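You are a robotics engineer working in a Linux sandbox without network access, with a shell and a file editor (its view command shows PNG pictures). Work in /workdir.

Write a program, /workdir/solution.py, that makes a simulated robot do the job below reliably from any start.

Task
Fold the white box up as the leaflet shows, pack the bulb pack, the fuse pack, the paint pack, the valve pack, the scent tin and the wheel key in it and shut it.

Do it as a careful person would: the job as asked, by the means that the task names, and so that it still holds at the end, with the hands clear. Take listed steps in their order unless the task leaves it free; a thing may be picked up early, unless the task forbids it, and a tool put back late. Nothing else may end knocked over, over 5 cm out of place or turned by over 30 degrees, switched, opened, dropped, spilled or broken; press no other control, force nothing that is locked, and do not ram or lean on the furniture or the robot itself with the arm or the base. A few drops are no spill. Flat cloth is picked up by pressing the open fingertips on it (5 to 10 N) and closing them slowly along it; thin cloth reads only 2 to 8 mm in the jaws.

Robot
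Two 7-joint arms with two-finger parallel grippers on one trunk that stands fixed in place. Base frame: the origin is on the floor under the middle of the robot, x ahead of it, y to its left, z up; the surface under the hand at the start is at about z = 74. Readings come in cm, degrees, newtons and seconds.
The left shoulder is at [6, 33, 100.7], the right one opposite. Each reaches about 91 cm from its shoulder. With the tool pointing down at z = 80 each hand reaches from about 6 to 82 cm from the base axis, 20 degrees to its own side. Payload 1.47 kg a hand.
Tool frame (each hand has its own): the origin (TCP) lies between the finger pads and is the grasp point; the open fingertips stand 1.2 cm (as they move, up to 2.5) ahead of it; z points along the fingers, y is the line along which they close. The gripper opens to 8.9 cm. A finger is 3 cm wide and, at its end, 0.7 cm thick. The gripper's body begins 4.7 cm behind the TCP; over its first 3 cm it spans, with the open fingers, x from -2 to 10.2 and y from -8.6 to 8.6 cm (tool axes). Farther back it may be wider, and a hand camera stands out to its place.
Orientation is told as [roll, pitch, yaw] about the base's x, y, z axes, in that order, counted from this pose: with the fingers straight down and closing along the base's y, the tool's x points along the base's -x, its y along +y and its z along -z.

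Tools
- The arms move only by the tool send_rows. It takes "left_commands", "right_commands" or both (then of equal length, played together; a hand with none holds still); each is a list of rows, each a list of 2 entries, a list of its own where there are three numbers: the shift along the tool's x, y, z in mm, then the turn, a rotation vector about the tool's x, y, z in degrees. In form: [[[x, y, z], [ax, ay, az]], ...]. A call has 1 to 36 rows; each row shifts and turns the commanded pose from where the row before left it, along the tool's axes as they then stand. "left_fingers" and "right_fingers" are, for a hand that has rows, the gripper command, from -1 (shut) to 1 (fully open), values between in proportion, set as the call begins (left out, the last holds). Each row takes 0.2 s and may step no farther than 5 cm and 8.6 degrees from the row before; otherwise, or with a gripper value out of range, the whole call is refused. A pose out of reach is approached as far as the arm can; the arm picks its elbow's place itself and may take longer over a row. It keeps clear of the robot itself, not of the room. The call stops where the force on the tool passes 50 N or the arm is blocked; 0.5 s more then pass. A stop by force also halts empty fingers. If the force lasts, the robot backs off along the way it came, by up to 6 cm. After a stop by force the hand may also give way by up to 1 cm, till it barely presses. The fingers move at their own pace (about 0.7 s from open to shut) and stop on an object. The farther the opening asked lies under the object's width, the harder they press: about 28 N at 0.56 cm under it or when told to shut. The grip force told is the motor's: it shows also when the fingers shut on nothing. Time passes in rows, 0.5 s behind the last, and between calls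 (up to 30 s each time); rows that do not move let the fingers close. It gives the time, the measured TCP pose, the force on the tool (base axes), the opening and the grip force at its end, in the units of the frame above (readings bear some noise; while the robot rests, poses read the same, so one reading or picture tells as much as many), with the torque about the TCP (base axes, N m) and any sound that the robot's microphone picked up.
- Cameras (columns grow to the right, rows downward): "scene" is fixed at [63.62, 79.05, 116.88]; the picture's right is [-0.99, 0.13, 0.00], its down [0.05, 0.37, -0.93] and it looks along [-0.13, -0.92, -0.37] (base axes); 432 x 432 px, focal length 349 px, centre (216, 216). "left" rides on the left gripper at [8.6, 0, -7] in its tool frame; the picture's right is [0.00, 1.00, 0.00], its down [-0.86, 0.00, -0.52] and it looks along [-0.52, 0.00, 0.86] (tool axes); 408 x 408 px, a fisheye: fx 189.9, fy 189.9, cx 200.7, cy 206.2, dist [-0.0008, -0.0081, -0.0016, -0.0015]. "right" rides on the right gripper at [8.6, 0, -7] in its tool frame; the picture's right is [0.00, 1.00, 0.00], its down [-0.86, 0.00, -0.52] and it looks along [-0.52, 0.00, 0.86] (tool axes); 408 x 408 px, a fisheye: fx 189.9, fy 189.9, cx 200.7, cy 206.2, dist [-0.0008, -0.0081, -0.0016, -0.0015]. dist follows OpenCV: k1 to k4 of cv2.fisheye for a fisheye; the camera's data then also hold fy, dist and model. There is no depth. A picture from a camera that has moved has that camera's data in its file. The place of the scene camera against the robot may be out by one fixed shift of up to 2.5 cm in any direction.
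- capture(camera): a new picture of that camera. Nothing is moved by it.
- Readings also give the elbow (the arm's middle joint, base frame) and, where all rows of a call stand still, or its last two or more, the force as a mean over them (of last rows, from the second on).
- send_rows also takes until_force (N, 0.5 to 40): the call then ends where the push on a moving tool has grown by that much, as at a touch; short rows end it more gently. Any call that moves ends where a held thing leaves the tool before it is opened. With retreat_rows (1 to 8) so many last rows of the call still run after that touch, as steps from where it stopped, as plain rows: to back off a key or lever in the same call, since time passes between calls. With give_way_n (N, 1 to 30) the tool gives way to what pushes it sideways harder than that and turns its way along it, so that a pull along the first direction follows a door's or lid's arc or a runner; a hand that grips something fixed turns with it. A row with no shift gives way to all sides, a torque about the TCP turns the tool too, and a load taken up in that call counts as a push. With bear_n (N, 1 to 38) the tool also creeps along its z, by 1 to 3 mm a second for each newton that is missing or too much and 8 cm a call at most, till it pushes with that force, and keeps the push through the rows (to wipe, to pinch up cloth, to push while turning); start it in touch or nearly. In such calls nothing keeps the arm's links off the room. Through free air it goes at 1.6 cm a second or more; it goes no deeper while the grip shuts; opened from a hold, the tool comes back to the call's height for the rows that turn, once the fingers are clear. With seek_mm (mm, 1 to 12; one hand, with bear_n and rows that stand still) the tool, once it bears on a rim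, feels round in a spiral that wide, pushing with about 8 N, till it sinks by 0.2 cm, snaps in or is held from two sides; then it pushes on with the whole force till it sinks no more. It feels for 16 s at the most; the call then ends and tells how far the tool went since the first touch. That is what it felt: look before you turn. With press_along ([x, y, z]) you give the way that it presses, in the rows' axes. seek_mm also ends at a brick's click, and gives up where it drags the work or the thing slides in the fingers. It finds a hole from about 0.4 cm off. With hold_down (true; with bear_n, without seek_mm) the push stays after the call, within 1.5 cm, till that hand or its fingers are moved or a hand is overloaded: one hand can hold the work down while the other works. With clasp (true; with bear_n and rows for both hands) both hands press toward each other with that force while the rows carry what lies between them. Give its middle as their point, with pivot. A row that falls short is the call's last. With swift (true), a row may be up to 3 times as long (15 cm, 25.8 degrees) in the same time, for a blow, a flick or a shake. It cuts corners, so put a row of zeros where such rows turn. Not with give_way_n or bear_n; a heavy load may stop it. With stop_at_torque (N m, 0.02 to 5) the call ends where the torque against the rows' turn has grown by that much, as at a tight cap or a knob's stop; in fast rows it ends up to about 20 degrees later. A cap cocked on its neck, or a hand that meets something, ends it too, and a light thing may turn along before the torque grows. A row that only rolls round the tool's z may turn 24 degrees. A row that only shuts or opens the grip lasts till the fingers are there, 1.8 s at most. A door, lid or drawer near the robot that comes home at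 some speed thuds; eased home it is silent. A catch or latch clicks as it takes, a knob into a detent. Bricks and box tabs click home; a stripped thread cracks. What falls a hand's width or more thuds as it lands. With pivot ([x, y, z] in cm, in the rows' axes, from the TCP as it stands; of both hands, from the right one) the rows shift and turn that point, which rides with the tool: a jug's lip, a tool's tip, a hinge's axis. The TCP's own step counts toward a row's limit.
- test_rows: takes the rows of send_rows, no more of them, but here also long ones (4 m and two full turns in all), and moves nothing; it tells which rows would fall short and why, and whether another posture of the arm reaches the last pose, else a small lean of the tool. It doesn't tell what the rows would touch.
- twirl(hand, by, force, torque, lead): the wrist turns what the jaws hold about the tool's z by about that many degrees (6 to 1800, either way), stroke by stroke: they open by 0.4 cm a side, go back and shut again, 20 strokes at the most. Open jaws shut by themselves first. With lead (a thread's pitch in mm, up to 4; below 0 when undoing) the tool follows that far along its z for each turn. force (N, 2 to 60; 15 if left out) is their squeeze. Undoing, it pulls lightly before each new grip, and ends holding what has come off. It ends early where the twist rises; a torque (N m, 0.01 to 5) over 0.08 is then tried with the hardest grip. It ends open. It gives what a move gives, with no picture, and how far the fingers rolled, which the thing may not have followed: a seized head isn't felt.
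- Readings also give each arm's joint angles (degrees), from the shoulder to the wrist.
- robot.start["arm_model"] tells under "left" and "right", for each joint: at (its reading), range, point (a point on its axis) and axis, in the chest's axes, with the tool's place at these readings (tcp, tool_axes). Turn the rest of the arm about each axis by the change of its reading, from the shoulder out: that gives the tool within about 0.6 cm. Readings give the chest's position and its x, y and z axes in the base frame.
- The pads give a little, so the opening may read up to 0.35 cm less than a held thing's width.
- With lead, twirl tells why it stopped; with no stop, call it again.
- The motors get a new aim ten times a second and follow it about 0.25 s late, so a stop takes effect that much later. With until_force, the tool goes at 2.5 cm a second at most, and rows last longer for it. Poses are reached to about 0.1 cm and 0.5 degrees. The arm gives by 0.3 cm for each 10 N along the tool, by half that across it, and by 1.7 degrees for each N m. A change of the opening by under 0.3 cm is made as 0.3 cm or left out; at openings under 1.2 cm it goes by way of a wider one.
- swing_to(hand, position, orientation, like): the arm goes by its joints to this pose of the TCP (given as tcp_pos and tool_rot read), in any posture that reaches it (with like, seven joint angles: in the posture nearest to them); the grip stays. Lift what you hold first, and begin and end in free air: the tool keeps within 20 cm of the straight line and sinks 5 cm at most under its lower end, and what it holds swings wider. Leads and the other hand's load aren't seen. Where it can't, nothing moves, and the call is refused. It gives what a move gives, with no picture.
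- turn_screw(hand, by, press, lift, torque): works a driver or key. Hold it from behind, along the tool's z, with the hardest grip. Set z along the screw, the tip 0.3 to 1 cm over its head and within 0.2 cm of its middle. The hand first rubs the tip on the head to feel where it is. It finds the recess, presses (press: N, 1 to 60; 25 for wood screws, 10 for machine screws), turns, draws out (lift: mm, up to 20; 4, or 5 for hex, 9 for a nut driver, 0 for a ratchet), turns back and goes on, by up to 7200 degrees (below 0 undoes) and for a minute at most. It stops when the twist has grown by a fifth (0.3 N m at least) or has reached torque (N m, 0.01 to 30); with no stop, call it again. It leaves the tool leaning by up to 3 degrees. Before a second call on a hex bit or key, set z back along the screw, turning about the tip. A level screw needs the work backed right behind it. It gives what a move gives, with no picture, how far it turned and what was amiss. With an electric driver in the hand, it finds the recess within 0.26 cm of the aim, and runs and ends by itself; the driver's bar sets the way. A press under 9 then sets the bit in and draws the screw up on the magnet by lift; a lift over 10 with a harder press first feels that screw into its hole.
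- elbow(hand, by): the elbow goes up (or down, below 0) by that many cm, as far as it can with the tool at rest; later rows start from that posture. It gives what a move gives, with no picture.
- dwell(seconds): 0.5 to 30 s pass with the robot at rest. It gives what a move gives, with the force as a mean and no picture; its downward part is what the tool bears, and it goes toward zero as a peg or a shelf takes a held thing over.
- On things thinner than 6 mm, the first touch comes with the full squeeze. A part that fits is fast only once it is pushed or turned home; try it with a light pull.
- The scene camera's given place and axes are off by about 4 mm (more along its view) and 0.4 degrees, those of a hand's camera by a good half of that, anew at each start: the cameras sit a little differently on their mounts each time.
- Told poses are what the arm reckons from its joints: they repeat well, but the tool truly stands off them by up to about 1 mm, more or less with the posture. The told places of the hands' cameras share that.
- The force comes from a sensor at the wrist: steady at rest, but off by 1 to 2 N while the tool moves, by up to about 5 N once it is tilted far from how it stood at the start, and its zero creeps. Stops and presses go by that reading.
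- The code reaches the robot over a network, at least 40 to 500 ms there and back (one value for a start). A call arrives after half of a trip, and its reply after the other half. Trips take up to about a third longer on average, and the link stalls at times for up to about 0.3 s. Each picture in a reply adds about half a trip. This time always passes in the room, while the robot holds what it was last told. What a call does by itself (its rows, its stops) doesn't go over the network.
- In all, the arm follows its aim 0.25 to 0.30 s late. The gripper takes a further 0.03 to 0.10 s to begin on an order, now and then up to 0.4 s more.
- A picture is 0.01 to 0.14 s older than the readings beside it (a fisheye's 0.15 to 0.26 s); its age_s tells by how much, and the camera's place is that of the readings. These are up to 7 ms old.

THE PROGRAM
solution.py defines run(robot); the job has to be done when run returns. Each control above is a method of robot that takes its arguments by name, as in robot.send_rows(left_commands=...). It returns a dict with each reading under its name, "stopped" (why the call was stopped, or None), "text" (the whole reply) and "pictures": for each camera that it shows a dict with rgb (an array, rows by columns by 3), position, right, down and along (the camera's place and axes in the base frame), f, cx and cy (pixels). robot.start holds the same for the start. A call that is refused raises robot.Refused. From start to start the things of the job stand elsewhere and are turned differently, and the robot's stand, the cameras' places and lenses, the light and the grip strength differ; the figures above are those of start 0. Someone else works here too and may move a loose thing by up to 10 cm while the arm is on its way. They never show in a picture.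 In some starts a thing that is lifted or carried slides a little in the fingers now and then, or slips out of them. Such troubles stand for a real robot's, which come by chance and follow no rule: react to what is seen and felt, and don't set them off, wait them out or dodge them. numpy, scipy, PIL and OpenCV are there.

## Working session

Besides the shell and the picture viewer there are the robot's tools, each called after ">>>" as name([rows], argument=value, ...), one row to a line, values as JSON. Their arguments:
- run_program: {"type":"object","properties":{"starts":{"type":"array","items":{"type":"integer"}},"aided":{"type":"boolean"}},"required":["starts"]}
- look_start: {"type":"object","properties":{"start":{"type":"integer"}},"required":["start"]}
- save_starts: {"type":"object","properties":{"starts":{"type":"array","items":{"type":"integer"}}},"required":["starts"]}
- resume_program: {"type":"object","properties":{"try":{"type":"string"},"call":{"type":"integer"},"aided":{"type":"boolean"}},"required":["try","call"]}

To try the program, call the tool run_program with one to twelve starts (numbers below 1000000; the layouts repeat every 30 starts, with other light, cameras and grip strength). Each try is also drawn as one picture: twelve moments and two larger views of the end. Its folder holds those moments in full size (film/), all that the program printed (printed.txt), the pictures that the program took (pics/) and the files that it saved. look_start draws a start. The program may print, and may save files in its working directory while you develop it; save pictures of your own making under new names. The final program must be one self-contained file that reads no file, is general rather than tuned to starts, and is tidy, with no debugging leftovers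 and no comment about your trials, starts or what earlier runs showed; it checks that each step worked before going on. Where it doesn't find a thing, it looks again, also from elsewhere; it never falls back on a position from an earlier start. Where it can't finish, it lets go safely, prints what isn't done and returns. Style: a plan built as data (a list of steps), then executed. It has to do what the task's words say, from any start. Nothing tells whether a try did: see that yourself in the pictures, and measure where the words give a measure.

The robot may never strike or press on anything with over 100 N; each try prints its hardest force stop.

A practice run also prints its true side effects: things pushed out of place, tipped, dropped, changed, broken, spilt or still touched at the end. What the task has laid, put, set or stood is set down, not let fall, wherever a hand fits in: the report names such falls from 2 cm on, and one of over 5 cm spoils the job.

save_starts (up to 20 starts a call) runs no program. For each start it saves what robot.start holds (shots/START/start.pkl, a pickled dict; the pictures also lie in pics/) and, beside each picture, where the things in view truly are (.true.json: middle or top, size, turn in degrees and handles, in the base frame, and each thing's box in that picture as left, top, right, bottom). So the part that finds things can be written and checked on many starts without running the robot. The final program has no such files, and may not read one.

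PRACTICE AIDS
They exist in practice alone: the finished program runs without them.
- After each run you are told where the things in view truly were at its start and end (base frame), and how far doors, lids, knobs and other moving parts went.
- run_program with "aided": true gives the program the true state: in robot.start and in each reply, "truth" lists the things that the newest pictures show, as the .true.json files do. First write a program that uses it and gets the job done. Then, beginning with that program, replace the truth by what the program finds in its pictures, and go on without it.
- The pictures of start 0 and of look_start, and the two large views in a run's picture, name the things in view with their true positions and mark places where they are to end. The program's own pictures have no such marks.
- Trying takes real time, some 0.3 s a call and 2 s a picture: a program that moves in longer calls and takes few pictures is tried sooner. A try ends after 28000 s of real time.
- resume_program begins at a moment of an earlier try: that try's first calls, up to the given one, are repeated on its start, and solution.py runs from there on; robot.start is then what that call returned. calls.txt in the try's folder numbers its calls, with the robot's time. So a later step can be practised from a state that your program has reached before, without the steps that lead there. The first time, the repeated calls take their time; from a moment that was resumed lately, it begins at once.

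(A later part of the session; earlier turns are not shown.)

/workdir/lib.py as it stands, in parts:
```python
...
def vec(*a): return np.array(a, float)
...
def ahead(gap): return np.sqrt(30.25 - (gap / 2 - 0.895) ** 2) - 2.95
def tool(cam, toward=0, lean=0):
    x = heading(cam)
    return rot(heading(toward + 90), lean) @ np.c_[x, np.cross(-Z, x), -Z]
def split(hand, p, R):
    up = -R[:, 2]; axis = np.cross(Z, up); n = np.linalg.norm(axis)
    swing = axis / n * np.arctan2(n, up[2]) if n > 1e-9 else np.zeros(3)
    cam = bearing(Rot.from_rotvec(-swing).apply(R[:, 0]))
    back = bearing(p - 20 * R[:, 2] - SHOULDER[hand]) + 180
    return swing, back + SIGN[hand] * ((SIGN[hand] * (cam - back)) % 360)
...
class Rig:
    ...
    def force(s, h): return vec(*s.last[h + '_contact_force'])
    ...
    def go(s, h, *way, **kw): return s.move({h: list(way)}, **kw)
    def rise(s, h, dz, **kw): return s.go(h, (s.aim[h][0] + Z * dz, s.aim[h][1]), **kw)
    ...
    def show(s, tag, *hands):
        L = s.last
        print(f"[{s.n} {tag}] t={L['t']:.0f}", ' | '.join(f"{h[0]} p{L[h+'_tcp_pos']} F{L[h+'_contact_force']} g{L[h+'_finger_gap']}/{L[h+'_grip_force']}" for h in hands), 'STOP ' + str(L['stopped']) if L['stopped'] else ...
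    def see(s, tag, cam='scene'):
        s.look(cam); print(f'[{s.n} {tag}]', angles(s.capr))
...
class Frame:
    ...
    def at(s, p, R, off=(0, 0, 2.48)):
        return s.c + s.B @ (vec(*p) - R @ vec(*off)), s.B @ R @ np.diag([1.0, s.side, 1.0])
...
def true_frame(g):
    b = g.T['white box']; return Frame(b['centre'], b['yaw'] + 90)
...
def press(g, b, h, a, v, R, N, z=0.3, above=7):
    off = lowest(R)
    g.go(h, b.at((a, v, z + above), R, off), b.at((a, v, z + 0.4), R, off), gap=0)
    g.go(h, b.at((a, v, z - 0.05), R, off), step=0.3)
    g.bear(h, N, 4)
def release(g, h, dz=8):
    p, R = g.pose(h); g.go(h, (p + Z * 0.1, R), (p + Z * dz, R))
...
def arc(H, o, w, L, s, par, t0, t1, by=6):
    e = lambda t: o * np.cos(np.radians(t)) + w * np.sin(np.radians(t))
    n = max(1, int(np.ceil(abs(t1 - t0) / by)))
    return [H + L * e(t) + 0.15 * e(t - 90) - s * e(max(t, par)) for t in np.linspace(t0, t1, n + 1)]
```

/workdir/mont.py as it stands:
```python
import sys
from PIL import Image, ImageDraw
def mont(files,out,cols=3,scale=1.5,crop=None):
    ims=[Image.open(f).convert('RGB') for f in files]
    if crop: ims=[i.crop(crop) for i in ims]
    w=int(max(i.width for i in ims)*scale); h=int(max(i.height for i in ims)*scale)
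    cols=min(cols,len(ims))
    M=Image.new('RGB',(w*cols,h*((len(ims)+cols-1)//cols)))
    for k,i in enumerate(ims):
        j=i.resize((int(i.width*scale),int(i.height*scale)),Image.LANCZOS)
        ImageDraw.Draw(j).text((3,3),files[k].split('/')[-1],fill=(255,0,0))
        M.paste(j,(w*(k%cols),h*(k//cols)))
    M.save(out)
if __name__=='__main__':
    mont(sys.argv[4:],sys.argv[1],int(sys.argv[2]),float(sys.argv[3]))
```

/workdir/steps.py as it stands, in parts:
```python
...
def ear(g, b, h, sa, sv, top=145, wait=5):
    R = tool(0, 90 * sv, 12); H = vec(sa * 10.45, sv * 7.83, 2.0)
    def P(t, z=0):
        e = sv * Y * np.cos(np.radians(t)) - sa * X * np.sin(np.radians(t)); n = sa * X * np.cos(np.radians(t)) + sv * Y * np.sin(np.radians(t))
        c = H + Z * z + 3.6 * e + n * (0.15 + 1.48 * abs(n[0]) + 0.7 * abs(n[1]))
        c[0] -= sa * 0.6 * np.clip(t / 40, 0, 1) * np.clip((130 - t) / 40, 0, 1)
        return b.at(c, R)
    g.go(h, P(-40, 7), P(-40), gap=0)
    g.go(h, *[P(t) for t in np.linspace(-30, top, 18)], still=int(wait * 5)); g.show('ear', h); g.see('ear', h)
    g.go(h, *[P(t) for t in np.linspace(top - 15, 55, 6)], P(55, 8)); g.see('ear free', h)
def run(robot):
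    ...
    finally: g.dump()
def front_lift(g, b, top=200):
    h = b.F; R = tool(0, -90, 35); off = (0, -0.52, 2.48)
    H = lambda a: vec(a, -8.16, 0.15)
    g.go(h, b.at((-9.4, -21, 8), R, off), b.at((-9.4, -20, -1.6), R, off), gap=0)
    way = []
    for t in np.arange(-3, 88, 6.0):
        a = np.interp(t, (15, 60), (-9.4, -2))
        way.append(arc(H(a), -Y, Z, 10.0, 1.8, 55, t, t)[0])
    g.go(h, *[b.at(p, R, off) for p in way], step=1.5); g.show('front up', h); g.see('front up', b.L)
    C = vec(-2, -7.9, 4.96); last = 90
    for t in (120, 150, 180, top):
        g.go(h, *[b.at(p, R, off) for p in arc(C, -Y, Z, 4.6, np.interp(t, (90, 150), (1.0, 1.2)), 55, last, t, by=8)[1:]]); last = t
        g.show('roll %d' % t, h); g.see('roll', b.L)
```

>>> resume_program(try="019_start28", call=100, aided=true)

```text
start 28: the program ran to its end; ended at 256 s after 20 calls; force stops 0; side effects: ws kit is still touched; picture: runs/021_start28/film.png
truly, at the start (base frame, cm): white box middle [57.4, -12.4, 74.1], turned 5.0 degrees; bulb pack middle [68.1, -48.5, 75.7], turned -125.0 degrees; white box inside top [57.4, -12.2, 74.3], turned 5.0 degrees; fuse pack middle [79.0, -26.8, 75.0], turned -150.0 degrees; paint pack middle [61.0, -44.0, 75.3], turned 77.0 degrees; valve pack middle [66.8, 36.3, 75.1], turned 30.0 degrees; scent tin middle [54.1, 28.3, 75.3], turned -149.0 degrees; wheel key middle [69.3, 25.7, 75.8], turned 4.0 degrees; white box left front ear middle [45.8, -24.2, 74.1], turned to -0.0 degrees (shut 90.0, open 0.0); white box front wall middle [58.3, -23.0, 74.1], turned to -0.0 degrees (shut 90.0, open 0.0); white box left side middle [44.8, -13.5, 74.1], turned to 0.0 degrees (shut 90.0, open 0.0); white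 box wall top middle [58.5, -25.7, 74.1], turned to -0.0 degrees (shut 90.0, open 0.0); white box inner wall middle [58.8, -28.4, 74.1], turned to -0.0 degrees (shut 90.0, open 0.0); white box left lid wing middle [44.0, 7.4, 74.1], turned to 0.0 degrees (shut 90.0, open 0.0); white box lid flap middle [54.7, 17.7, 74.1], turned to 0.0 degrees (shut 90.0, open 0.0); white box lid middle [55.5, 8.1, 74.1], turned to 0.0 degrees (shut 90.0, open 0.0)
truly, at the end (base frame, cm): white box middle [48.0, -8.7, 74.1], turned 0.0 degrees; bulb pack middle [68.1, -48.5, 75.7], turned -125.0 degrees; white box inside top [48.0, -8.5, 74.3], turned 0.0 degrees; fuse pack middle [79.0, -26.8, 75.0], turned -150.0 degrees; valve pack middle [66.8, 36.3, 75.1], turned 30.0 degrees; scent tin middle [54.1, 28.3, 75.3], turned -149.0 degrees; wheel key middle [69.3, 25.7, 75.8], turned 4.0 degrees; white box inner wall middle [47.9, -19.2, 81.0], turned to 7.3 degrees (shut 90.0, open 0.0); white box wall top middle [47.9, -19.7, 78.3], turned to 42.4 degrees (shut 90.0, open 0.0); white box back wall middle [48.0, 1.9, 74.1], turned to 0.0 degrees (shut 90.0, open 0.0); white box left back ear middle [40.2, -0.5, 76.9], turned to 83.6 degrees (shut 90.0, open 0.0); white box right back ear middle [55.8, -0.6, 76.9], turned to 83.1 degrees (shut 90.0, open 0.0); white box left side middle [37.5, -8.7, 76.5], turned to 82.8 degrees (shut 90.0, open 0.0); white box right side middle [58.4, -8.7, 76.5], turned to 82.3 degrees (shut 90.0, open 0.0); white box front wall middle [47.9, -18.3, 76.1], turned to 52.9 degrees (shut 90.0, open 0.0); white box left front ear middle [40.4, -16.9, 76.9], turned to 82.8 degrees (shut 90.0, open 0.0)
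truly, parts that move: white box left front ear turns from 90 (shut) to 0 (open) degrees: -0 at the start, -0 to 120.4 on the way, 82.8 at the end; white box front wall turns from 90 (shut) to 0 (open) degrees: -0 at the start, -0 to 94.7 on the way, 52.9 at the end; white box left side turns from 90 (shut) to 0 (open) degrees: 0 at the start, 0 to 86.8 on the way, 82.8 at the end; white box wall top turns from 90 (shut) to 0 (open) degrees: -0 at the start, -0 to 76.5 on the way, 42.4 at the end; white box inner wall turns from 90 (shut) to 0 (open) degrees: -0 at the start, -0 to 18.7 on the way, 7.3 at the end; white box left lid wing turns from 90 (shut) to 0 (open) degrees: 0 at the start, 0 to 0 on the way, 0 at the end; white box lid flap turns from 90 (shut) to 0 (open) degrees: 0 at the start, 0 to 0 on the way, 0 at the end; white box lid turns from 90 (shut) to 0 (open) degrees: 0 at the start, 0 to 0 on the way, 0 at the end
[6 front up] t=235 r p[45.98, -19.38, 84.24] F[0.8, -1.8, -0.6] g0.0/16.4 
[7 front up] box[47.9, -8.7, 74.1] y0.0 t0 IW=7 WT=8 FW=81 LFE=87 LBE=84 RBE=83 LS=78 BW=0
[8 roll 120] t=237 r p[45.96, -16.98, 84.04] F[-1.2, -3.6, 2.6] g0.0/16.2 
[9 roll] box[47.9, -8.7, 74.1] y0.0 t0 IW=10 WT=12 FW=94 LFE=108 LBE=84 RBE=83 LS=78 BW=0
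[10 roll 150] t=238 r p[46.02, -15.61, 82.93] F[-0.8, -1.6, 6.6] g0.0/13.5 
[11 roll] box[47.9, -8.7, 74.1] y0.0 t0 IW=13 WT=36 FW=95 LFE=114 LBE=84 RBE=83 LS=77 BW=0
[12 roll 180] t=240 r p[46.03, -15.08, 81.95] F[-4.6, -4.4, 22.8] g0.0/16.5 
[13 roll] box[47.9, -8.7, 74.1] y0.0 t0 IW=14 WT=58 FW=94 LFE=116 LBE=84 RBE=83 LS=79 BW=0
[14 roll 200] t=242 r p[46.06, -15.08, 81.68] F[-11.3, -6.0, 45.1] g0.0/15.7 
[15 roll] box[47.9, -8.7, 74.1] y0.0 t0 IW=18 WT=59 FW=94 LFE=117 LBE=84 RBE=83 LS=81 BW=0
[16 x] box[47.9, -8.7, 74.1] y0.0 t0 IW=19 WT=59 FW=94 LFE=117 LBE=84 RBE=83 LS=81 BW=0
[19 free] box[48.0, -8.7, 74.1] y0.0 t0 IW=7 WT=42 FW=53 LBE=84 RBE=83 LS=83 RS=82 BW=0
[20 free] box[48.0, -8.7, 74.1] y0.0 t0 IW=7 WT=42 FW=53 LBE=84 RBE=83 LS=83 RS=82 BW=0
```

```bash
cd /workdir && ls runs/021_start28/pics | grep png | tr '\n' ' '; python3 - <<'E'
from mont import mont
import glob
f=sorted(glob.glob('runs/021_start28/pics/*.png'))
f=[x for x in f if not x.split('/')[-1].startswith('000')][-8:]
mont([f[0],f[1],f[2],f[4],f[5],f[7]],'tmp/a.png',3,1.4)
E
```

```text
127_right.png 135_left.png 137_left.png 139_left.png 141_left.png 143_left.png 144_scene.png 148_left.png 149_right.png 
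```

View /workdir/tmp/a.png

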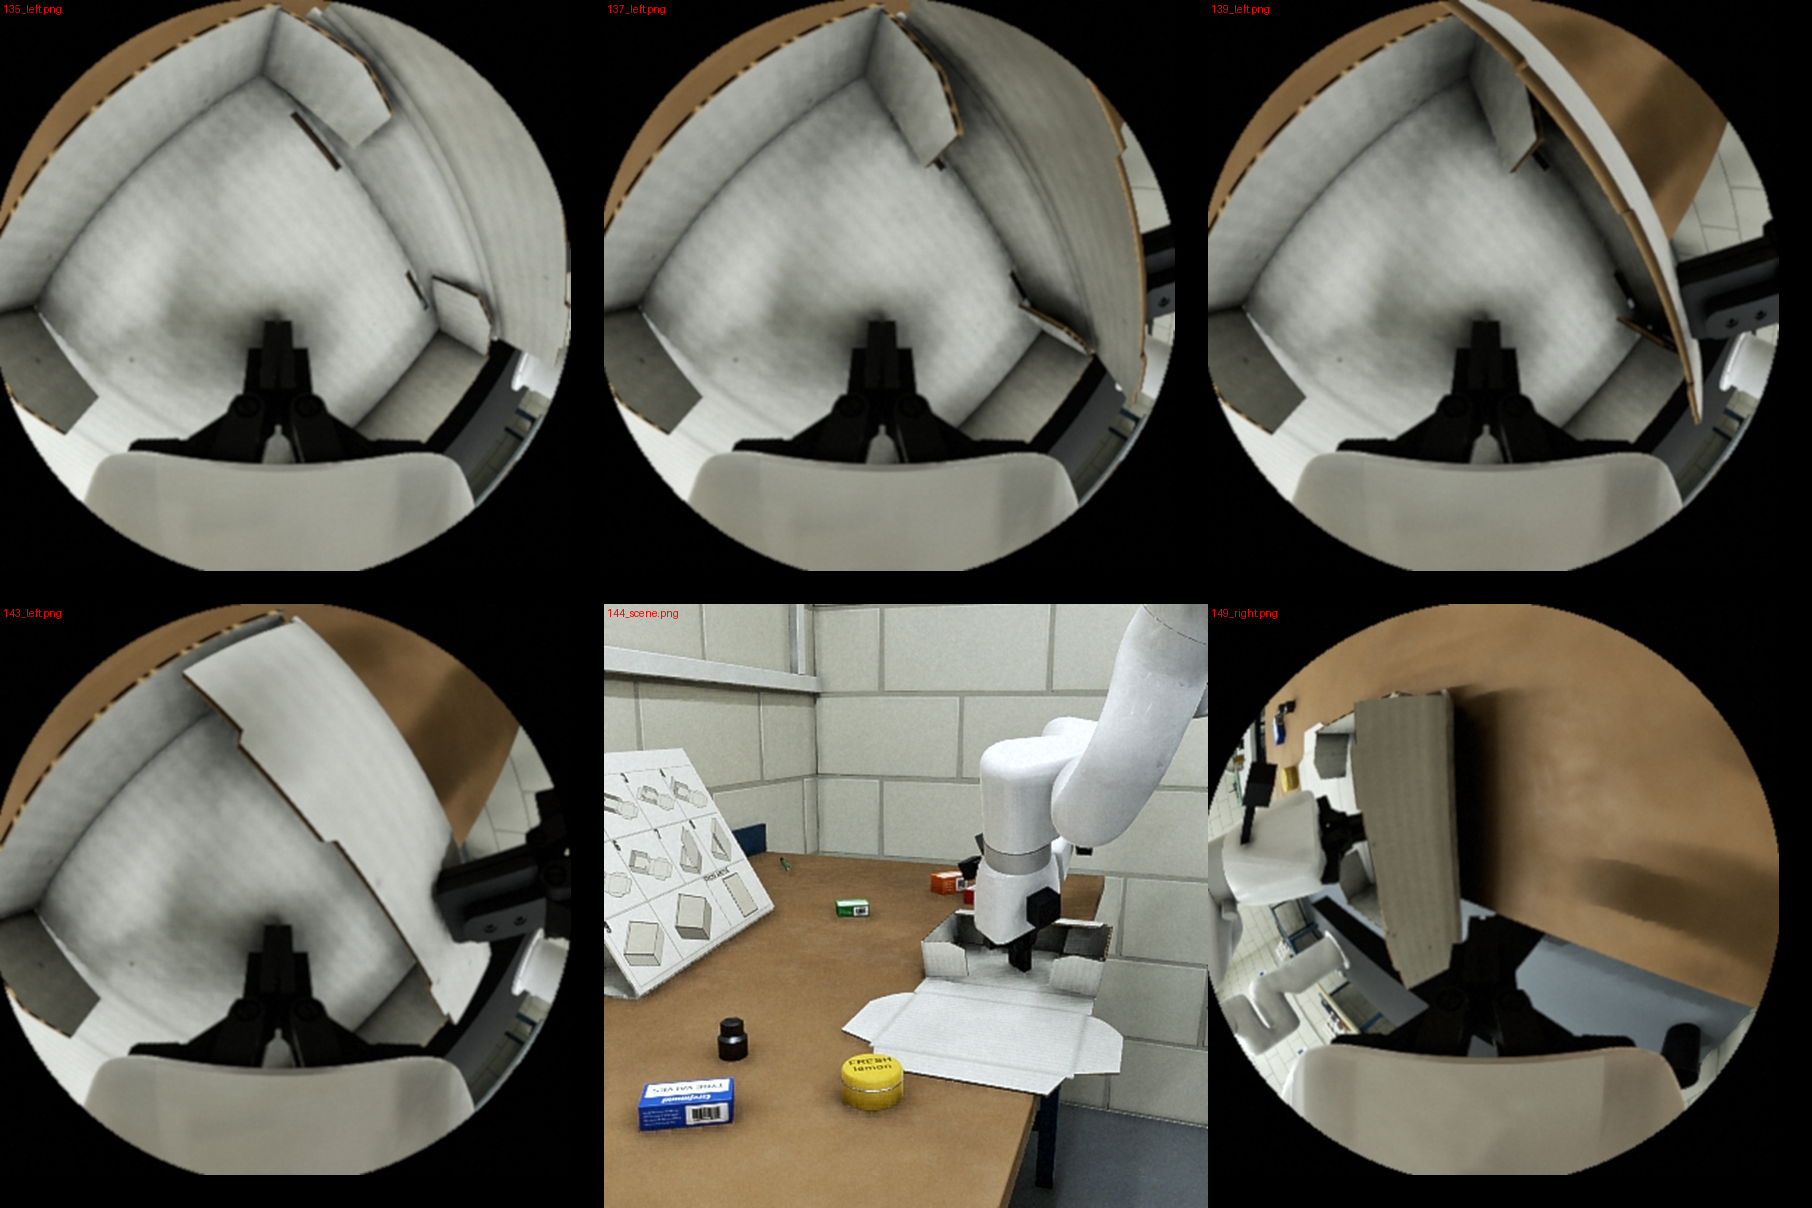

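```bash
cd /workdir && python3 - <<'E'
s=open('steps.py').read()
s=s[:s.index('def front_lift')]
s+='''
BACK = (0, -0.52, 2.48)
def corner_lift(g, b, v, L, top, a_end, wait, s=1.6):
    h = b.F; R = tool(0, -90, 35)
    g.go(h, b.at((-9.4, v - L - 3, 8), R, BACK), b.at((-9.4, v - L - 1.6, -1.8), R, BACK), gap=0)
    P = lambda t: b.at(arc(vec(np.interp(t, (20, 70), (-9.4, a_end)), v, 0.15), -Y, Z, L, np.interp(t, (20, 55), (s, 1.2)), 55, t, t)[0], R, BACK)
    g.go(h, *[P(t) for t in np.linspace(-6, top, 24)], step=1.5, still=2); g.show('lifted', h, b.L); g.see('lifted', b.L)
    g.last = g.r.dwell(seconds=wait); g.n += 1
    back = b.at((a_end, v - L - 3, 8), R, BACK)
    g.go(h, *[b.at(p, R, BACK) for p in arc(vec(a_end, v, 0.15), -Y, Z, L, 1.2, 55, top, 0.4 * top, by=12)[1:]], back); g.see('free', b.L)
def precrease(g, b):
    R = tool(-90, 90, 45)
    g.go(b.F, b.at((-9.4, -22, 12), tool(0, -90, 35)))
    press(g, b, b.L, 1.5, -11.0, R, 27); g.show('hold', b.L)
    corner_lift(g, b, -13.1, 5.05, 135, -6, 10)
    release(g, b.L, 10)
def raise_front(g, b):
    press(g, b, b.L, -1, 0, tool(-40, 90, 30), 27)
    corner_lift(g, b, -8.16, 4.95, 88, -1, 5)
def roll(g, b):
    h = b.F; e = lambda t: vec(0, -np.cos(np.radians(t)), np.sin(np.radians(t)))
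    def P(phi, gap):
        W = vec(0, -8.16, 0.15) + 4.81 * e(np.interp(phi, (116, 196, 270), (48, 86, 90)))
        tip = W + np.interp(phi, (180, 270), (4.0, 3.6)) * e(phi) + np.interp(phi, (150, 270), (0.2, 0.8)) * e(phi - 90) * -1 * -1 * -1
        return b.at(tip, tool(0, -90, np.interp(phi, (116, 196, 225), (45, 10, 0))), (0, -gap / 2, ahead(gap)))
    g.go(h, P(85, 4.4), gap=4.4)
    last = 85
    for phi, gap in ((150, 4.4), (180, 4.4), (200, 4.3), (215, 3.9), (230, 3.3), (245, 2.4), (258, 1.6)):
        g.go(h, *[P(t, gap) for t in np.linspace(last, phi, max(2, int((phi - last) / 7)) + 1)[1:]], gap=gap); last = phi
        g.show('roll %d' % phi, h); g.see('', b.L)
    g.go(h, b.at((0, -7.83, 1.0), tool(0)), gap=0.5, still=4); g.show('squeeze', h); g.see('', b.L)
    g.go(h, g.aim[h], gap=3, still=3); g.rise(h, 8); g.see('open', b.L); g.see('open', b.F)
'''
s=s.replace("e(phi - 90) * -1 * -1 * -1","e(phi - 90)")
open('steps.py','w').write(s)
E
cat > f6.py <<'E'
def main(g):
    b = true_frame(g)
    precrease(g,b); raise_front(g,b); roll(g,b); release(g,b.L); g.see('end')
E
cat lib.py steps.py f6.py > solution.py
```

```text
(no output)
```

```bash
cd /workdir && sed -i 's/R = tool(-90, 90, 45)/R = tool(0, 90, 45)/; s/press(g, b, b.L, 1.5, -11.0, R, 27)/press(g, b, b.L, 1.0, -10.3, R, 30)/' steps.py && cat lib.py steps.py f6.py > solution.py
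```

```text
(no output)
```

>>> resume_program(try="019_start28", call=100, aided=true)

```text
start 28: the program ran to its end; ended at 289 s after 37 calls; force stops 1, the hardest at 52 N; side effects: ws kit is still touched; ws kit front is still touched; ws kit inner is still touched; picture: runs/022_start28/film.png
truly, at the start (base frame, cm): white box middle [57.4, -12.4, 74.1], turned 5.0 degrees; bulb pack middle [68.1, -48.5, 75.7], turned -125.0 degrees; white box inside top [57.4, -12.2, 74.3], turned 5.0 degrees; fuse pack middle [79.0, -26.8, 75.0], turned -150.0 degrees; paint pack middle [61.0, -44.0, 75.3], turned 77.0 degrees; valve pack middle [66.8, 36.3, 75.1], turned 30.0 degrees; scent tin middle [54.1, 28.3, 75.3], turned -149.0 degrees; wheel key middle [69.3, 25.7, 75.8], turned 4.0 degrees; white box left front ear middle [45.8, -24.2, 74.1], turned to -0.0 degrees (shut 90.0, open 0.0); white box front wall middle [58.3, -23.0, 74.1], turned to -0.0 degrees (shut 90.0, open 0.0); white box left side middle [44.8, -13.5, 74.1], turned to 0.0 degrees (shut 90.0, open 0.0); white box wall top middle [58.5, -25.7, 74.1], turned to -0.0 degrees (shut 90.0, open 0.0); white box inner wall middle [58.8, -28.4, 74.1], turned to -0.0 degrees (shut 90.0, open 0.0); white box left lid wing middle [44.0, 7.4, 74.1], turned to 0.0 degrees (shut 90.0, open 0.0); white box lid flap middle [54.7, 17.7, 74.1], turned to 0.0 degrees (shut 90.0, open 0.0); white box lid middle [55.5, 8.1, 74.1], turned to 0.0 degrees (shut 90.0, open 0.0)
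truly, at the end (base frame, cm): white box middle [48.3, -8.4, 74.1], turned 0.0 degrees; bulb pack middle [68.1, -48.5, 75.7], turned -125.0 degrees; white box inside top [48.3, -8.2, 74.3], turned 0.0 degrees; fuse pack middle [79.0, -26.8, 75.0], turned -150.0 degrees; paint pack middle [61.0, -44.0, 75.3], turned 77.0 degrees; valve pack middle [66.8, 36.3, 75.1], turned 30.0 degrees; scent tin middle [54.1, 28.3, 75.3], turned -149.0 degrees; wheel key middle [69.3, 25.7, 75.8], turned 4.0 degrees; white box wall top middle [48.3, -16.9, 79.0], turned to 78.9 degrees (shut 90.0, open 0.0); white box inner wall middle [48.3, -14.3, 78.5], turned to 32.8 degrees (shut 90.0, open 0.0); white box front wall middle [48.3, -16.9, 76.5], turned to 82.4 degrees (shut 90.0, open 0.0); white box right front ear middle [55.5, -15.5, 76.5], turned to 104.7 degrees (shut 90.0, open 0.0); white box left front ear middle [41.0, -16.0, 76.6], turned to 93.7 degrees (shut 90.0, open 0.0); white box left side middle [38.1, -8.4, 76.6], turned to 89.5 degrees (shut 90.0, open 0.0); white box right side middle [58.4, -8.4, 76.6], turned to 92.0 degrees (shut 90.0, open 0.0); white box left back ear middle [40.9, -0.3, 76.6], turned to 83.6 degrees (shut 90.0, open 0.0)
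truly, parts that move: white box left front ear turns from 90 (shut) to 0 (open) degrees: -0 at the start, -0 to 105.2 on the way, 93.7 at the end; white box front wall turns from 90 (shut) to 0 (open) degrees: -0 at the start, -0 to 85.2 on the way, 82.4 at the end; white box left side turns from 90 (shut) to 0 (open) degrees: 0 at the start, 0 to 92 on the way, 89.5 at the end; white box wall top turns from 90 (shut) to 0 (open) degrees: -0 at the start, -0 to 119.6 on the way, 78.9 at the end; white box inner wall turns from 90 (shut) to 0 (open) degrees: -0 at the start, -0 to 32.8 on the way, 32.8 at the end; white box left lid wing turns from 90 (shut) to 0 (open) degrees: 0 at the start, 0 to 0 on the way, 0 at the end; white box lid flap turns from 90 (shut) to 0 (open) degrees: 0 at the start, 0 to 0 on the way, 0 at the end; white box lid turns from 90 (shut) to 0 (open) degrees: 0 at the start, 0 to 0 on the way, 0 at the end
[5 hold] t=230 l p[48.89, -17.69, 76.34] F[-0.3, -0.1, 24.6] g0.0/16.5 
[7 lifted] t=238 r p[42.0, -21.11, 78.97] F[0.1, -1.7, 3.7] g0.0/16.3 | l p[48.93, -17.57, 76.35] F[-1.3, 1.7, 24.9] g0.0/16.1 
[8 lifted] box[48.1, -8.6, 74.2] y-1.0 t0 IW=10 WT=118 FW=0 LFE=83 RFE=82 RBE=83 LS=78 RS=78
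[11 free] box[48.1, -8.6, 74.2] y-1.0 t0 IW=2 WT=70 FW=0 LFE=83 RFE=82 RBE=83 LS=78 RS=78
[18 lifted] t=267 r p[46.91, -19.13, 79.58] F[-2.2, -3.4, -0.1] g0.0/16.5 | l p[47.73, -8.68, 76.88] F[-0.9, -0.2, 22.8] g0.0/16.2 
[19 lifted] box[48.1, -8.6, 74.1] y-1.0 t0 IW=1 WT=64 FW=85 LFE=99 RFE=99 LS=78 RS=78 BW=0
[22 free] box[48.1, -8.6, 74.1] y-1.0 t0 IW=1 WT=64 FW=46 LFE=83 LBE=84 LS=78 RS=78 BW=0
[24 roll 150] t=279 r p[48.0, -18.82, 81.69] F[0.2, -1.1, 0.4] g4.41/0.0 
[25 ] box[48.1, -8.6, 74.1] y-1.0 t0 IW=2 WT=84 FW=61 LFE=83 RFE=82 LS=78 RS=78 BW=0
[26 roll 180] t=280 r p[48.08, -16.72, 81.1] F[-1.1, -0.3, 5.0] g4.48/1.4 
[27 ] box[48.1, -8.6, 74.1] y-1.0 t0 IW=5 WT=91 FW=76 LFE=102 LBE=84 RFE=102 LS=86 RS=86
[28 roll 200] t=282 r p[48.1, -15.76, 80.57] F[-1.9, -0.4, 10.4] g4.52/3.5 
[29 ] box[48.1, -8.6, 74.1] y-1.0 t0 IW=12 WT=94 FW=80 LFE=105 LBE=84 RFE=105 LS=91 RS=91
[30 roll 215] t=284 r p[48.1, -15.49, 80.49] F[-7.8, -1.8, 23.9] g4.56/16.2 
[31 ] box[48.1, -8.6, 74.1] y-1.0 t0 IW=18 WT=90 FW=81 LFE=105 LBE=84 RFE=106 LS=92 RS=92
[32 roll 230] t=286 r p[48.11, -15.42, 80.5] F[-11.9, -3.9, 35.3] g4.52/18.7 
[33 ] box[48.1, -8.6, 74.1] y-1.0 t0 IW=25 WT=84 FW=82 LFE=105 LBE=84 RFE=106 LS=92 RS=92
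[34 roll 245] t=287 r p[48.16, -15.41, 80.41] F[-15.9, -3.4, 45.8] g4.52/18.8 
[35 ] box[48.1, -8.6, 74.1] y-1.0 t0 IW=31 WT=80 FW=82 LFE=104 LBE=84 RFE=105 LS=92 RS=92
   !! 36 stopped in row 2 (right hand): the force on the tool passed its limit at 52 N (the readings are from after the stop) (hand on the other arm); the commanded pose is now the measured one
[36 fail] t=288 r p[48.42, -15.54, 80.62] F[-0.9, -6.4, 8.7] g3.95/9.9 STOP stopped in row 2 (right hand): the force on the tool passed its limit at 52 N (the readings are from after the stop) (hand on the other arm); the commanded pose is now the measured one
ERR short
[37 err] box[48.3, -8.4, 74.1] y0.0 t0 IW=33 WT=79 FW=82 LFE=95 LBE=84 RFE=105 LS=90 RS=92
```

```bash
cd /workdir && python3 - <<'E'
s=open('steps.py').read()
s=s[:s.index('def roll(')]
s=s.replace("press(g, b, b.L, -1, 0, tool(-40, 90, 30), 27)","press(g, b, b.L, -1, 2, tool(-20, 90, 35), 30)")
s+='''def roll(g, b):
    h = b.F
    P = lambda v, z, lean, gap: b.at((0, v, z), tool(0, -90, lean), (0, gap / 2, ahead(gap)))
    g.go(h, P(-16, 3.7, 45, 3.7), gap=3.7)
    for v, z, lean, gap in ((-8.45, 3.7, 45, 3.7), (-8.45, 3.7, 30, 3.7), (-8.45, 3.7, 22, 3.7), (-8.45, 3.6, 14, 3.7), (-8.45, 3.3, 5, 3.7), (-8.45, 2.8, 0, 3.5), (-8.4, 2.2, 0, 2.9), (-8.35, 1.6, 0, 2.0)):
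        g.go(h, P(v, z, lean, gap), gap=gap, step=1.0, ang=4)
        g.show('roll', h); g.see('', b.L)
        if g.force(h)[2] > 22: raise RuntimeError('jam')
    g.go(h, b.at((0, -7.83, 1.0), tool(0)), gap=0.5, still=4); g.show('squeeze', h); g.see('', b.L)
    g.go(h, g.aim[h], gap=3, still=3); g.rise(h, 8); g.see('open', b.L); g.see('open', b.F)
'''
s=s.replace("g.show('ear', h); g.see('ear', h)","").replace("np.linspace(top - 15, 55, 6)], P(55, 8))","np.linspace(top - 15, 0.4 * top, 6)], P(0.4 * top, 8))")
open('steps.py','w').write(s)
E
cat > f6.py <<'E'
def main(g):
    b = true_frame(g)
    press(g, b, b.F, 2, -1, tool(0, -70, 20), 25, above=0.5)
    g.go(b.L, b.at((-12,14,14),tool(0,90,12)))
    ear(g,b,b.L,-1,1); ear(g,b,b.L,1,1)
    release(g,b.F,12); g.go(b.F, b.at((0,-14,14),tool(0)))
    press(g, b, b.L, 0, 2, tool(0, 90, 20), 25)
    ear(g,b,b.F,1,-1,113,0); ear(g,b,b.F,-1,-1,113,0)
    g.go(b.F, b.at((-9.4, -22, 12), tool(0, -90, 35))); release(g,b.L,10)
    precrease(g,b); raise_front(g,b); roll(g,b); release(g,b.L); g.see('end')
E
cat lib.py steps.py f6.py > solution.py; sed -n '64,66p' runs/019_start28/calls.txt
```

```text
64 149.3 s send_rows
65 149.4 s capture
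66 151.1 s send_rows
```

>>> resume_program(try="019_start28", call=65, aided=true)

```text
start 28: the program ran to its end; ended at 257 s after 50 calls; force stops 1, the hardest at 51 N; side effects: ws kit is still touched; ws kit front is still touched; picture: runs/023_start28/film.png
truly, at the start (base frame, cm): white box middle [57.4, -12.4, 74.1], turned 5.0 degrees; bulb pack middle [68.1, -48.5, 75.7], turned -125.0 degrees; white box inside top [57.4, -12.2, 74.3], turned 5.0 degrees; fuse pack middle [79.0, -26.8, 75.0], turned -150.0 degrees; paint pack middle [61.0, -44.0, 75.3], turned 77.0 degrees; valve pack middle [66.8, 36.3, 75.1], turned 30.0 degrees; scent tin middle [54.1, 28.3, 75.3], turned -149.0 degrees; wheel key middle [69.3, 25.7, 75.8], turned 4.0 degrees; white box left front ear middle [45.8, -24.2, 74.1], turned to -0.0 degrees (shut 90.0, open 0.0); white box front wall middle [58.3, -23.0, 74.1], turned to -0.0 degrees (shut 90.0, open 0.0); white box left side middle [44.8, -13.5, 74.1], turned to 0.0 degrees (shut 90.0, open 0.0); white box wall top middle [58.5, -25.7, 74.1], turned to -0.0 degrees (shut 90.0, open 0.0); white box inner wall middle [58.8, -28.4, 74.1], turned to -0.0 degrees (shut 90.0, open 0.0); white box left lid wing middle [44.0, 7.4, 74.1], turned to 0.0 degrees (shut 90.0, open 0.0); white box lid flap middle [54.7, 17.7, 74.1], turned to 0.0 degrees (shut 90.0, open 0.0); white box lid middle [55.5, 8.1, 74.1], turned to 0.0 degrees (shut 90.0, open 0.0)
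truly, at the end (base frame, cm): white box middle [47.7, -8.7, 74.3], turned -2.0 degrees; bulb pack middle [68.1, -48.5, 75.7], turned -125.0 degrees; white box inside top [47.7, -8.5, 74.4], turned -2.0 degrees; fuse pack middle [79.0, -26.8, 75.0], turned -150.0 degrees; paint pack middle [61.0, -44.0, 75.3], turned 77.0 degrees; valve pack middle [66.8, 36.3, 75.1], turned 30.0 degrees; scent tin middle [54.1, 28.3, 75.3], turned -149.0 degrees; wheel key middle [69.3, 25.7, 75.8], turned 4.0 degrees; white box left front ear middle [38.9, -17.8, 77.5], turned to 56.0 degrees (shut 90.0, open 0.0); white box wall top middle [47.4, -21.2, 76.6], turned to 76.6 degrees (shut 90.0, open 0.0); white box back wall middle [48.0, 1.9, 74.1], turned to 1.0 degrees (shut 90.0, open 0.0); white box inner wall middle [47.4, -20.8, 79.2], turned to 1.4 degrees (shut 90.0, open 0.0); white box front wall middle [47.4, -19.1, 75.3], turned to 20.8 degrees (shut 90.0, open 0.0); white box right back ear middle [56.3, -0.7, 77.3], turned to 83.8 degrees (shut 90.0, open 0.0); white box left back ear middle [39.6, -0.2, 77.2], turned to 81.9 degrees (shut 90.0, open 0.0); white box right side middle [58.6, -8.9, 76.6], turned to 71.9 degrees (shut 90.0, open 0.0)
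truly, parts that move: white box left front ear turns from 90 (shut) to 0 (open) degrees: -0 at the start, -7.9 to 112.4 on the way, 56 at the end; white box front wall turns from 90 (shut) to 0 (open) degrees: -0 at the start, -0 to 22.2 on the way, 20.8 at the end; white box left side turns from 90 (shut) to 0 (open) degrees: 0 at the start, 0 to 138.3 on the way, 81.1 at the end; white box wall top turns from 90 (shut) to 0 (open) degrees: -0 at the start, -0 to 129.3 on the way, 76.6 at the end; white box inner wall turns from 90 (shut) to 0 (open) degrees: -0 at the start, -0 to 7.6 on the way, 1.4 at the end; white box left lid wing turns from 90 (shut) to 0 (open) degrees: 0 at the start, 0 to 0.1 on the way, 0 at the end; white box lid flap turns from 90 (shut) to 0 (open) degrees: 0 at the start, 0 to 0 on the way, 0 at the end; white box lid turns from 90 (shut) to 0 (open) degrees: 0 at the start, 0 to 0 on the way, -0 at the end
[9 ear free] box[47.8, -8.9, 74.1] y0.0 t0 IW=-0 WT=-0 FW=0 LBE=82 RFE=-1 LS=78 RS=82 BW=0
[14 ear free] box[47.8, -8.9, 74.1] y0.0 t0 WT=-0 FW=0 LBE=82 RFE=-1 RBE=84 LS=78 RS=77 BW=0
[24 ear free] box[47.5, -9.0, 74.1] y0.0 t0 WT=-0 FW=0 LBE=82 RFE=55 RBE=84 LS=78 RS=82 BW=0
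[28 ear free] box[47.5, -9.0, 74.1] y0.0 t0 WT=-0 FW=0 LFE=56 LBE=82 RBE=84 LS=81 RS=82 BW=0
[35 hold] t=221 l p[48.91, -17.6, 76.33] F[-1.7, 1.7, 25.9] g0.0/16.6 
[37 lifted] t=229 r p[41.45, -21.68, 77.97] F[-2.7, -8.2, 5.5] g0.0/13.9 | l p[48.93, -17.56, 76.35] F[-1.5, 2.0, 25.8] g0.0/15.7 
[38 lifted] box[47.6, -8.9, 74.2] y0.0 t0 IW=8 WT=129 FW=0 LFE=81 RFE=81 RBE=84 LS=82 RS=82
[41 free] box[47.6, -8.9, 74.2] y0.0 t0 IW=2 WT=76 FW=0 LFE=56 RFE=55 RBE=84 LS=81 RS=81
   !! 49 stopped in row 16 (right hand): the force on the tool passed its limit at 51 N (the readings are from after the stop); the commanded pose is now the measured one
[49 fail] t=257 r p[39.67, -22.57, 76.21] F[-1.1, -0.7, -1.1] g0.0/16.0 STOP stopped in row 16 (right hand): the force on the tool passed its limit at 51 N (the readings are from after the stop); the commanded pose is now the measured one
ERR short
[50 err] box[47.7, -8.7, 74.3] y-2.0 t1 IW=1 WT=77 FW=21 LFE=56 LBE=82 RBE=84 RS=72 BW=1
```

```bash
cd /workdir && sed -i 's/np.interp(t, (20, 70), (-9.4, a_end))/np.interp(t, (36, 75), (-9.4, a_end))/' steps.py && cat > f6.py <<'E'
def main(g):
    b = true_frame(g)
    release(g,b.L,10)
    raise_front(g,b); roll(g,b); release(g,b.L); g.see('end')
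E
cat lib.py steps.py f6.py > solution.py; sed -n '105,107p' runs/023_start28/calls.txt
```

```text
105 243.0 s send_rows
106 243.1 s capture
107 244.6 s send_rows
```

>>> resume_program(try="023_start28", call=106, aided=true)

```text
start 28: the program ran to its end; ended at 286 s after 35 calls; force stops 0; side effects: none; picture: runs/024_start28/film.png
truly, at the start (base frame, cm): white box middle [57.4, -12.4, 74.1], turned 5.0 degrees; bulb pack middle [68.1, -48.5, 75.7], turned -125.0 degrees; white box inside top [57.4, -12.2, 74.3], turned 5.0 degrees; fuse pack middle [79.0, -26.8, 75.0], turned -150.0 degrees; paint pack middle [61.0, -44.0, 75.3], turned 77.0 degrees; valve pack middle [66.8, 36.3, 75.1], turned 30.0 degrees; scent tin middle [54.1, 28.3, 75.3], turned -149.0 degrees; wheel key middle [69.3, 25.7, 75.8], turned 4.0 degrees; white box left front ear middle [45.8, -24.2, 74.1], turned to -0.0 degrees (shut 90.0, open 0.0); white box front wall middle [58.3, -23.0, 74.1], turned to -0.0 degrees (shut 90.0, open 0.0); white box left side middle [44.8, -13.5, 74.1], turned to 0.0 degrees (shut 90.0, open 0.0); white box wall top middle [58.5, -25.7, 74.1], turned to -0.0 degrees (shut 90.0, open 0.0); white box inner wall middle [58.8, -28.4, 74.1], turned to -0.0 degrees (shut 90.0, open 0.0); white box left lid wing middle [44.0, 7.4, 74.1], turned to 0.0 degrees (shut 90.0, open 0.0); white box lid flap middle [54.7, 17.7, 74.1], turned to 0.0 degrees (shut 90.0, open 0.0); white box lid middle [55.5, 8.1, 74.1], turned to 0.0 degrees (shut 90.0, open 0.0)
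truly, at the end (base frame, cm): white box middle [47.2, -8.3, 74.2], turned -1.0 degrees; bulb pack middle [68.1, -48.5, 75.7], turned -125.0 degrees; white box inside top [47.2, -8.1, 74.3], turned -1.0 degrees; fuse pack middle [79.0, -26.8, 75.0], turned -150.0 degrees; paint pack middle [61.0, -44.0, 75.3], turned 77.0 degrees; valve pack middle [66.8, 36.3, 75.1], turned 30.0 degrees; scent tin middle [54.1, 28.3, 75.3], turned -149.0 degrees; wheel key middle [69.3, 25.7, 75.8], turned 4.0 degrees; white box inner wall middle [47.1, -17.1, 79.3], turned to 31.7 degrees (shut 90.0, open 0.0); white box wall top middle [47.1, -19.4, 78.1], turned to 75.4 degrees (shut 90.0, open 0.0); white box front wall middle [47.1, -18.1, 76.0], turned to 49.0 degrees (shut 90.0, open 0.0); white box left back ear middle [39.5, 0.0, 76.9], turned to 81.8 degrees (shut 90.0, open 0.0); white box right front ear middle [54.7, -16.7, 76.9], turned to 81.0 degrees (shut 90.0, open 0.0); white box right back ear middle [55.1, -0.3, 76.9], turned to 83.8 degrees (shut 90.0, open 0.0); white box back wall middle [47.3, 2.3, 74.1], turned to -0.0 degrees (shut 90.0, open 0.0); white box left front ear middle [39.5, -16.5, 76.9], turned to 81.0 degrees (shut 90.0, open 0.0)
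truly, parts that move: white box left front ear turns from 90 (shut) to 0 (open) degrees: -0 at the start, -0.9 to 118.4 on the way, 81 at the end; white box front wall turns from 90 (shut) to 0 (open) degrees: -0 at the start, -0 to 89 on the way, 49 at the end; white box left side turns from 90 (shut) to 0 (open) degrees: 0 at the start, 0 to 90.3 on the way, 83 at the end; white box wall top turns from 90 (shut) to 0 (open) degrees: -0 at the start, -0 to 129.3 on the way, 75.4 at the end; white box inner wall turns from 90 (shut) to 0 (open) degrees: -0 at the start, -0.4 to 61.1 on the way, 31.7 at the end; white box left lid wing turns from 90 (shut) to 0 (open) degrees: 0 at the start, 0 to 0 on the way, 0 at the end; white box lid flap turns from 90 (shut) to 0 (open) degrees: 0 at the start, 0 to 0 on the way, 0 at the end; white box lid turns from 90 (shut) to 0 (open) degrees: 0 at the start, 0 to 0 on the way, -0 at the end
[6 lifted] t=256 r p[46.53, -19.33, 79.59] F[-2.5, -4.7, -0.8] g0.0/16.6 | l p[47.52, -5.81, 76.57] F[-2.4, 2.2, 28.2] g0.0/16.2 
[7 lifted] box[47.5, -8.7, 74.1] y-1.0 t0 IW=-0 WT=60 FW=85 LFE=102 LBE=82 RFE=102 RBE=84 BW=0
[10 free] box[47.5, -8.7, 74.1] y-1.0 t0 IW=-0 WT=64 FW=45 LBE=82 RBE=84 LS=71 RS=71 BW=0
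[12 roll] t=269 r p[47.62, -17.94, 80.83] F[-0.4, -4.6, 3.0] g3.8/2.3 
[13 ] box[47.5, -8.7, 74.1] y-1.0 t0 IW=0 WT=72 FW=80 LFE=103 LBE=82 RFE=103 RBE=84 BW=0
[14 roll] t=270 r p[47.61, -16.92, 80.97] F[0.3, -1.4, 5.6] g3.76/1.3 
[15 ] box[47.5, -8.7, 74.1] y-1.0 t0 IW=2 WT=76 FW=87 LFE=114 LBE=82 RFE=114 RBE=84 BW=0
[16 roll] t=272 r p[47.63, -16.47, 80.96] F[0.4, -0.8, 5.3] g3.76/1.5 
[17 ] box[47.5, -8.7, 74.1] y-1.0 t0 IW=2 WT=81 FW=89 LFE=118 LBE=82 RFE=119 RBE=84 BW=0
[18 roll] t=273 r p[47.55, -16.09, 80.47] F[-0.2, -0.1, 2.0] g3.72/0.5 
[19 ] box[47.5, -8.7, 74.1] y-1.0 t0 IW=4 WT=96 FW=88 LBE=82 RFE=90 RBE=84 LS=90 BW=0
[20 roll] t=274 r p[47.58, -15.62, 80.14] F[-1.3, 0.1, 6.0] g3.76/0.6 
[21 ] box[47.5, -8.7, 74.1] y-1.0 t0 IW=14 WT=98 FW=88 LBE=82 RFE=90 RBE=84 LS=90 BW=0
[22 roll] t=275 r p[47.63, -15.51, 79.59] F[-2.2, 0.1, 6.5] g3.65/2.2 
[23 ] box[47.5, -8.7, 74.1] y-1.0 t0 IW=28 WT=98 FW=88 LBE=82 RFE=90 RBE=84 LS=90 BW=0
[24 roll] t=276 r p[47.68, -15.75, 79.09] F[-0.3, 0.3, 7.1] g2.93/2.1 
[25 ] box[47.6, -8.7, 74.1] y-1.0 t0 IW=41 WT=98 FW=88 LBE=82 RFE=90 RBE=84 LS=90 BW=0
[26 roll] t=278 r p[47.71, -16.1, 78.47] F[1.1, 1.2, 5.8] g2.13/3.7 
[27 ] box[47.6, -8.7, 74.1] y-1.0 t0 IW=60 WT=98 FW=89 LBE=82 RFE=90 RBE=84 LS=90 BW=0
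[28 squeeze] t=280 r p[47.71, -16.13, 78.43] F[-4.2, 3.4, 21.1] g2.09/17.8 
[29 ] box[47.6, -8.7, 74.1] y-1.0 t0 IW=61 WT=98 FW=89 LBE=82 RFE=90 RBE=84 LS=90 BW=0
[32 open] box[47.6, -8.7, 74.1] y-1.0 t0 IW=32 WT=76 FW=49 LBE=82 RBE=84 LS=83 RS=83 BW=0
[33 open] box[47.6, -8.7, 74.1] y-1.0 t0 IW=32 WT=76 FW=49 LBE=82 RBE=84 LS=83 RS=83 BW=0
[35 end] box[47.2, -8.3, 74.2] y-1.0 t0 IW=32 WT=75 FW=49 LFE=81 LBE=82 RFE=81 RBE=84 BW=-0
```

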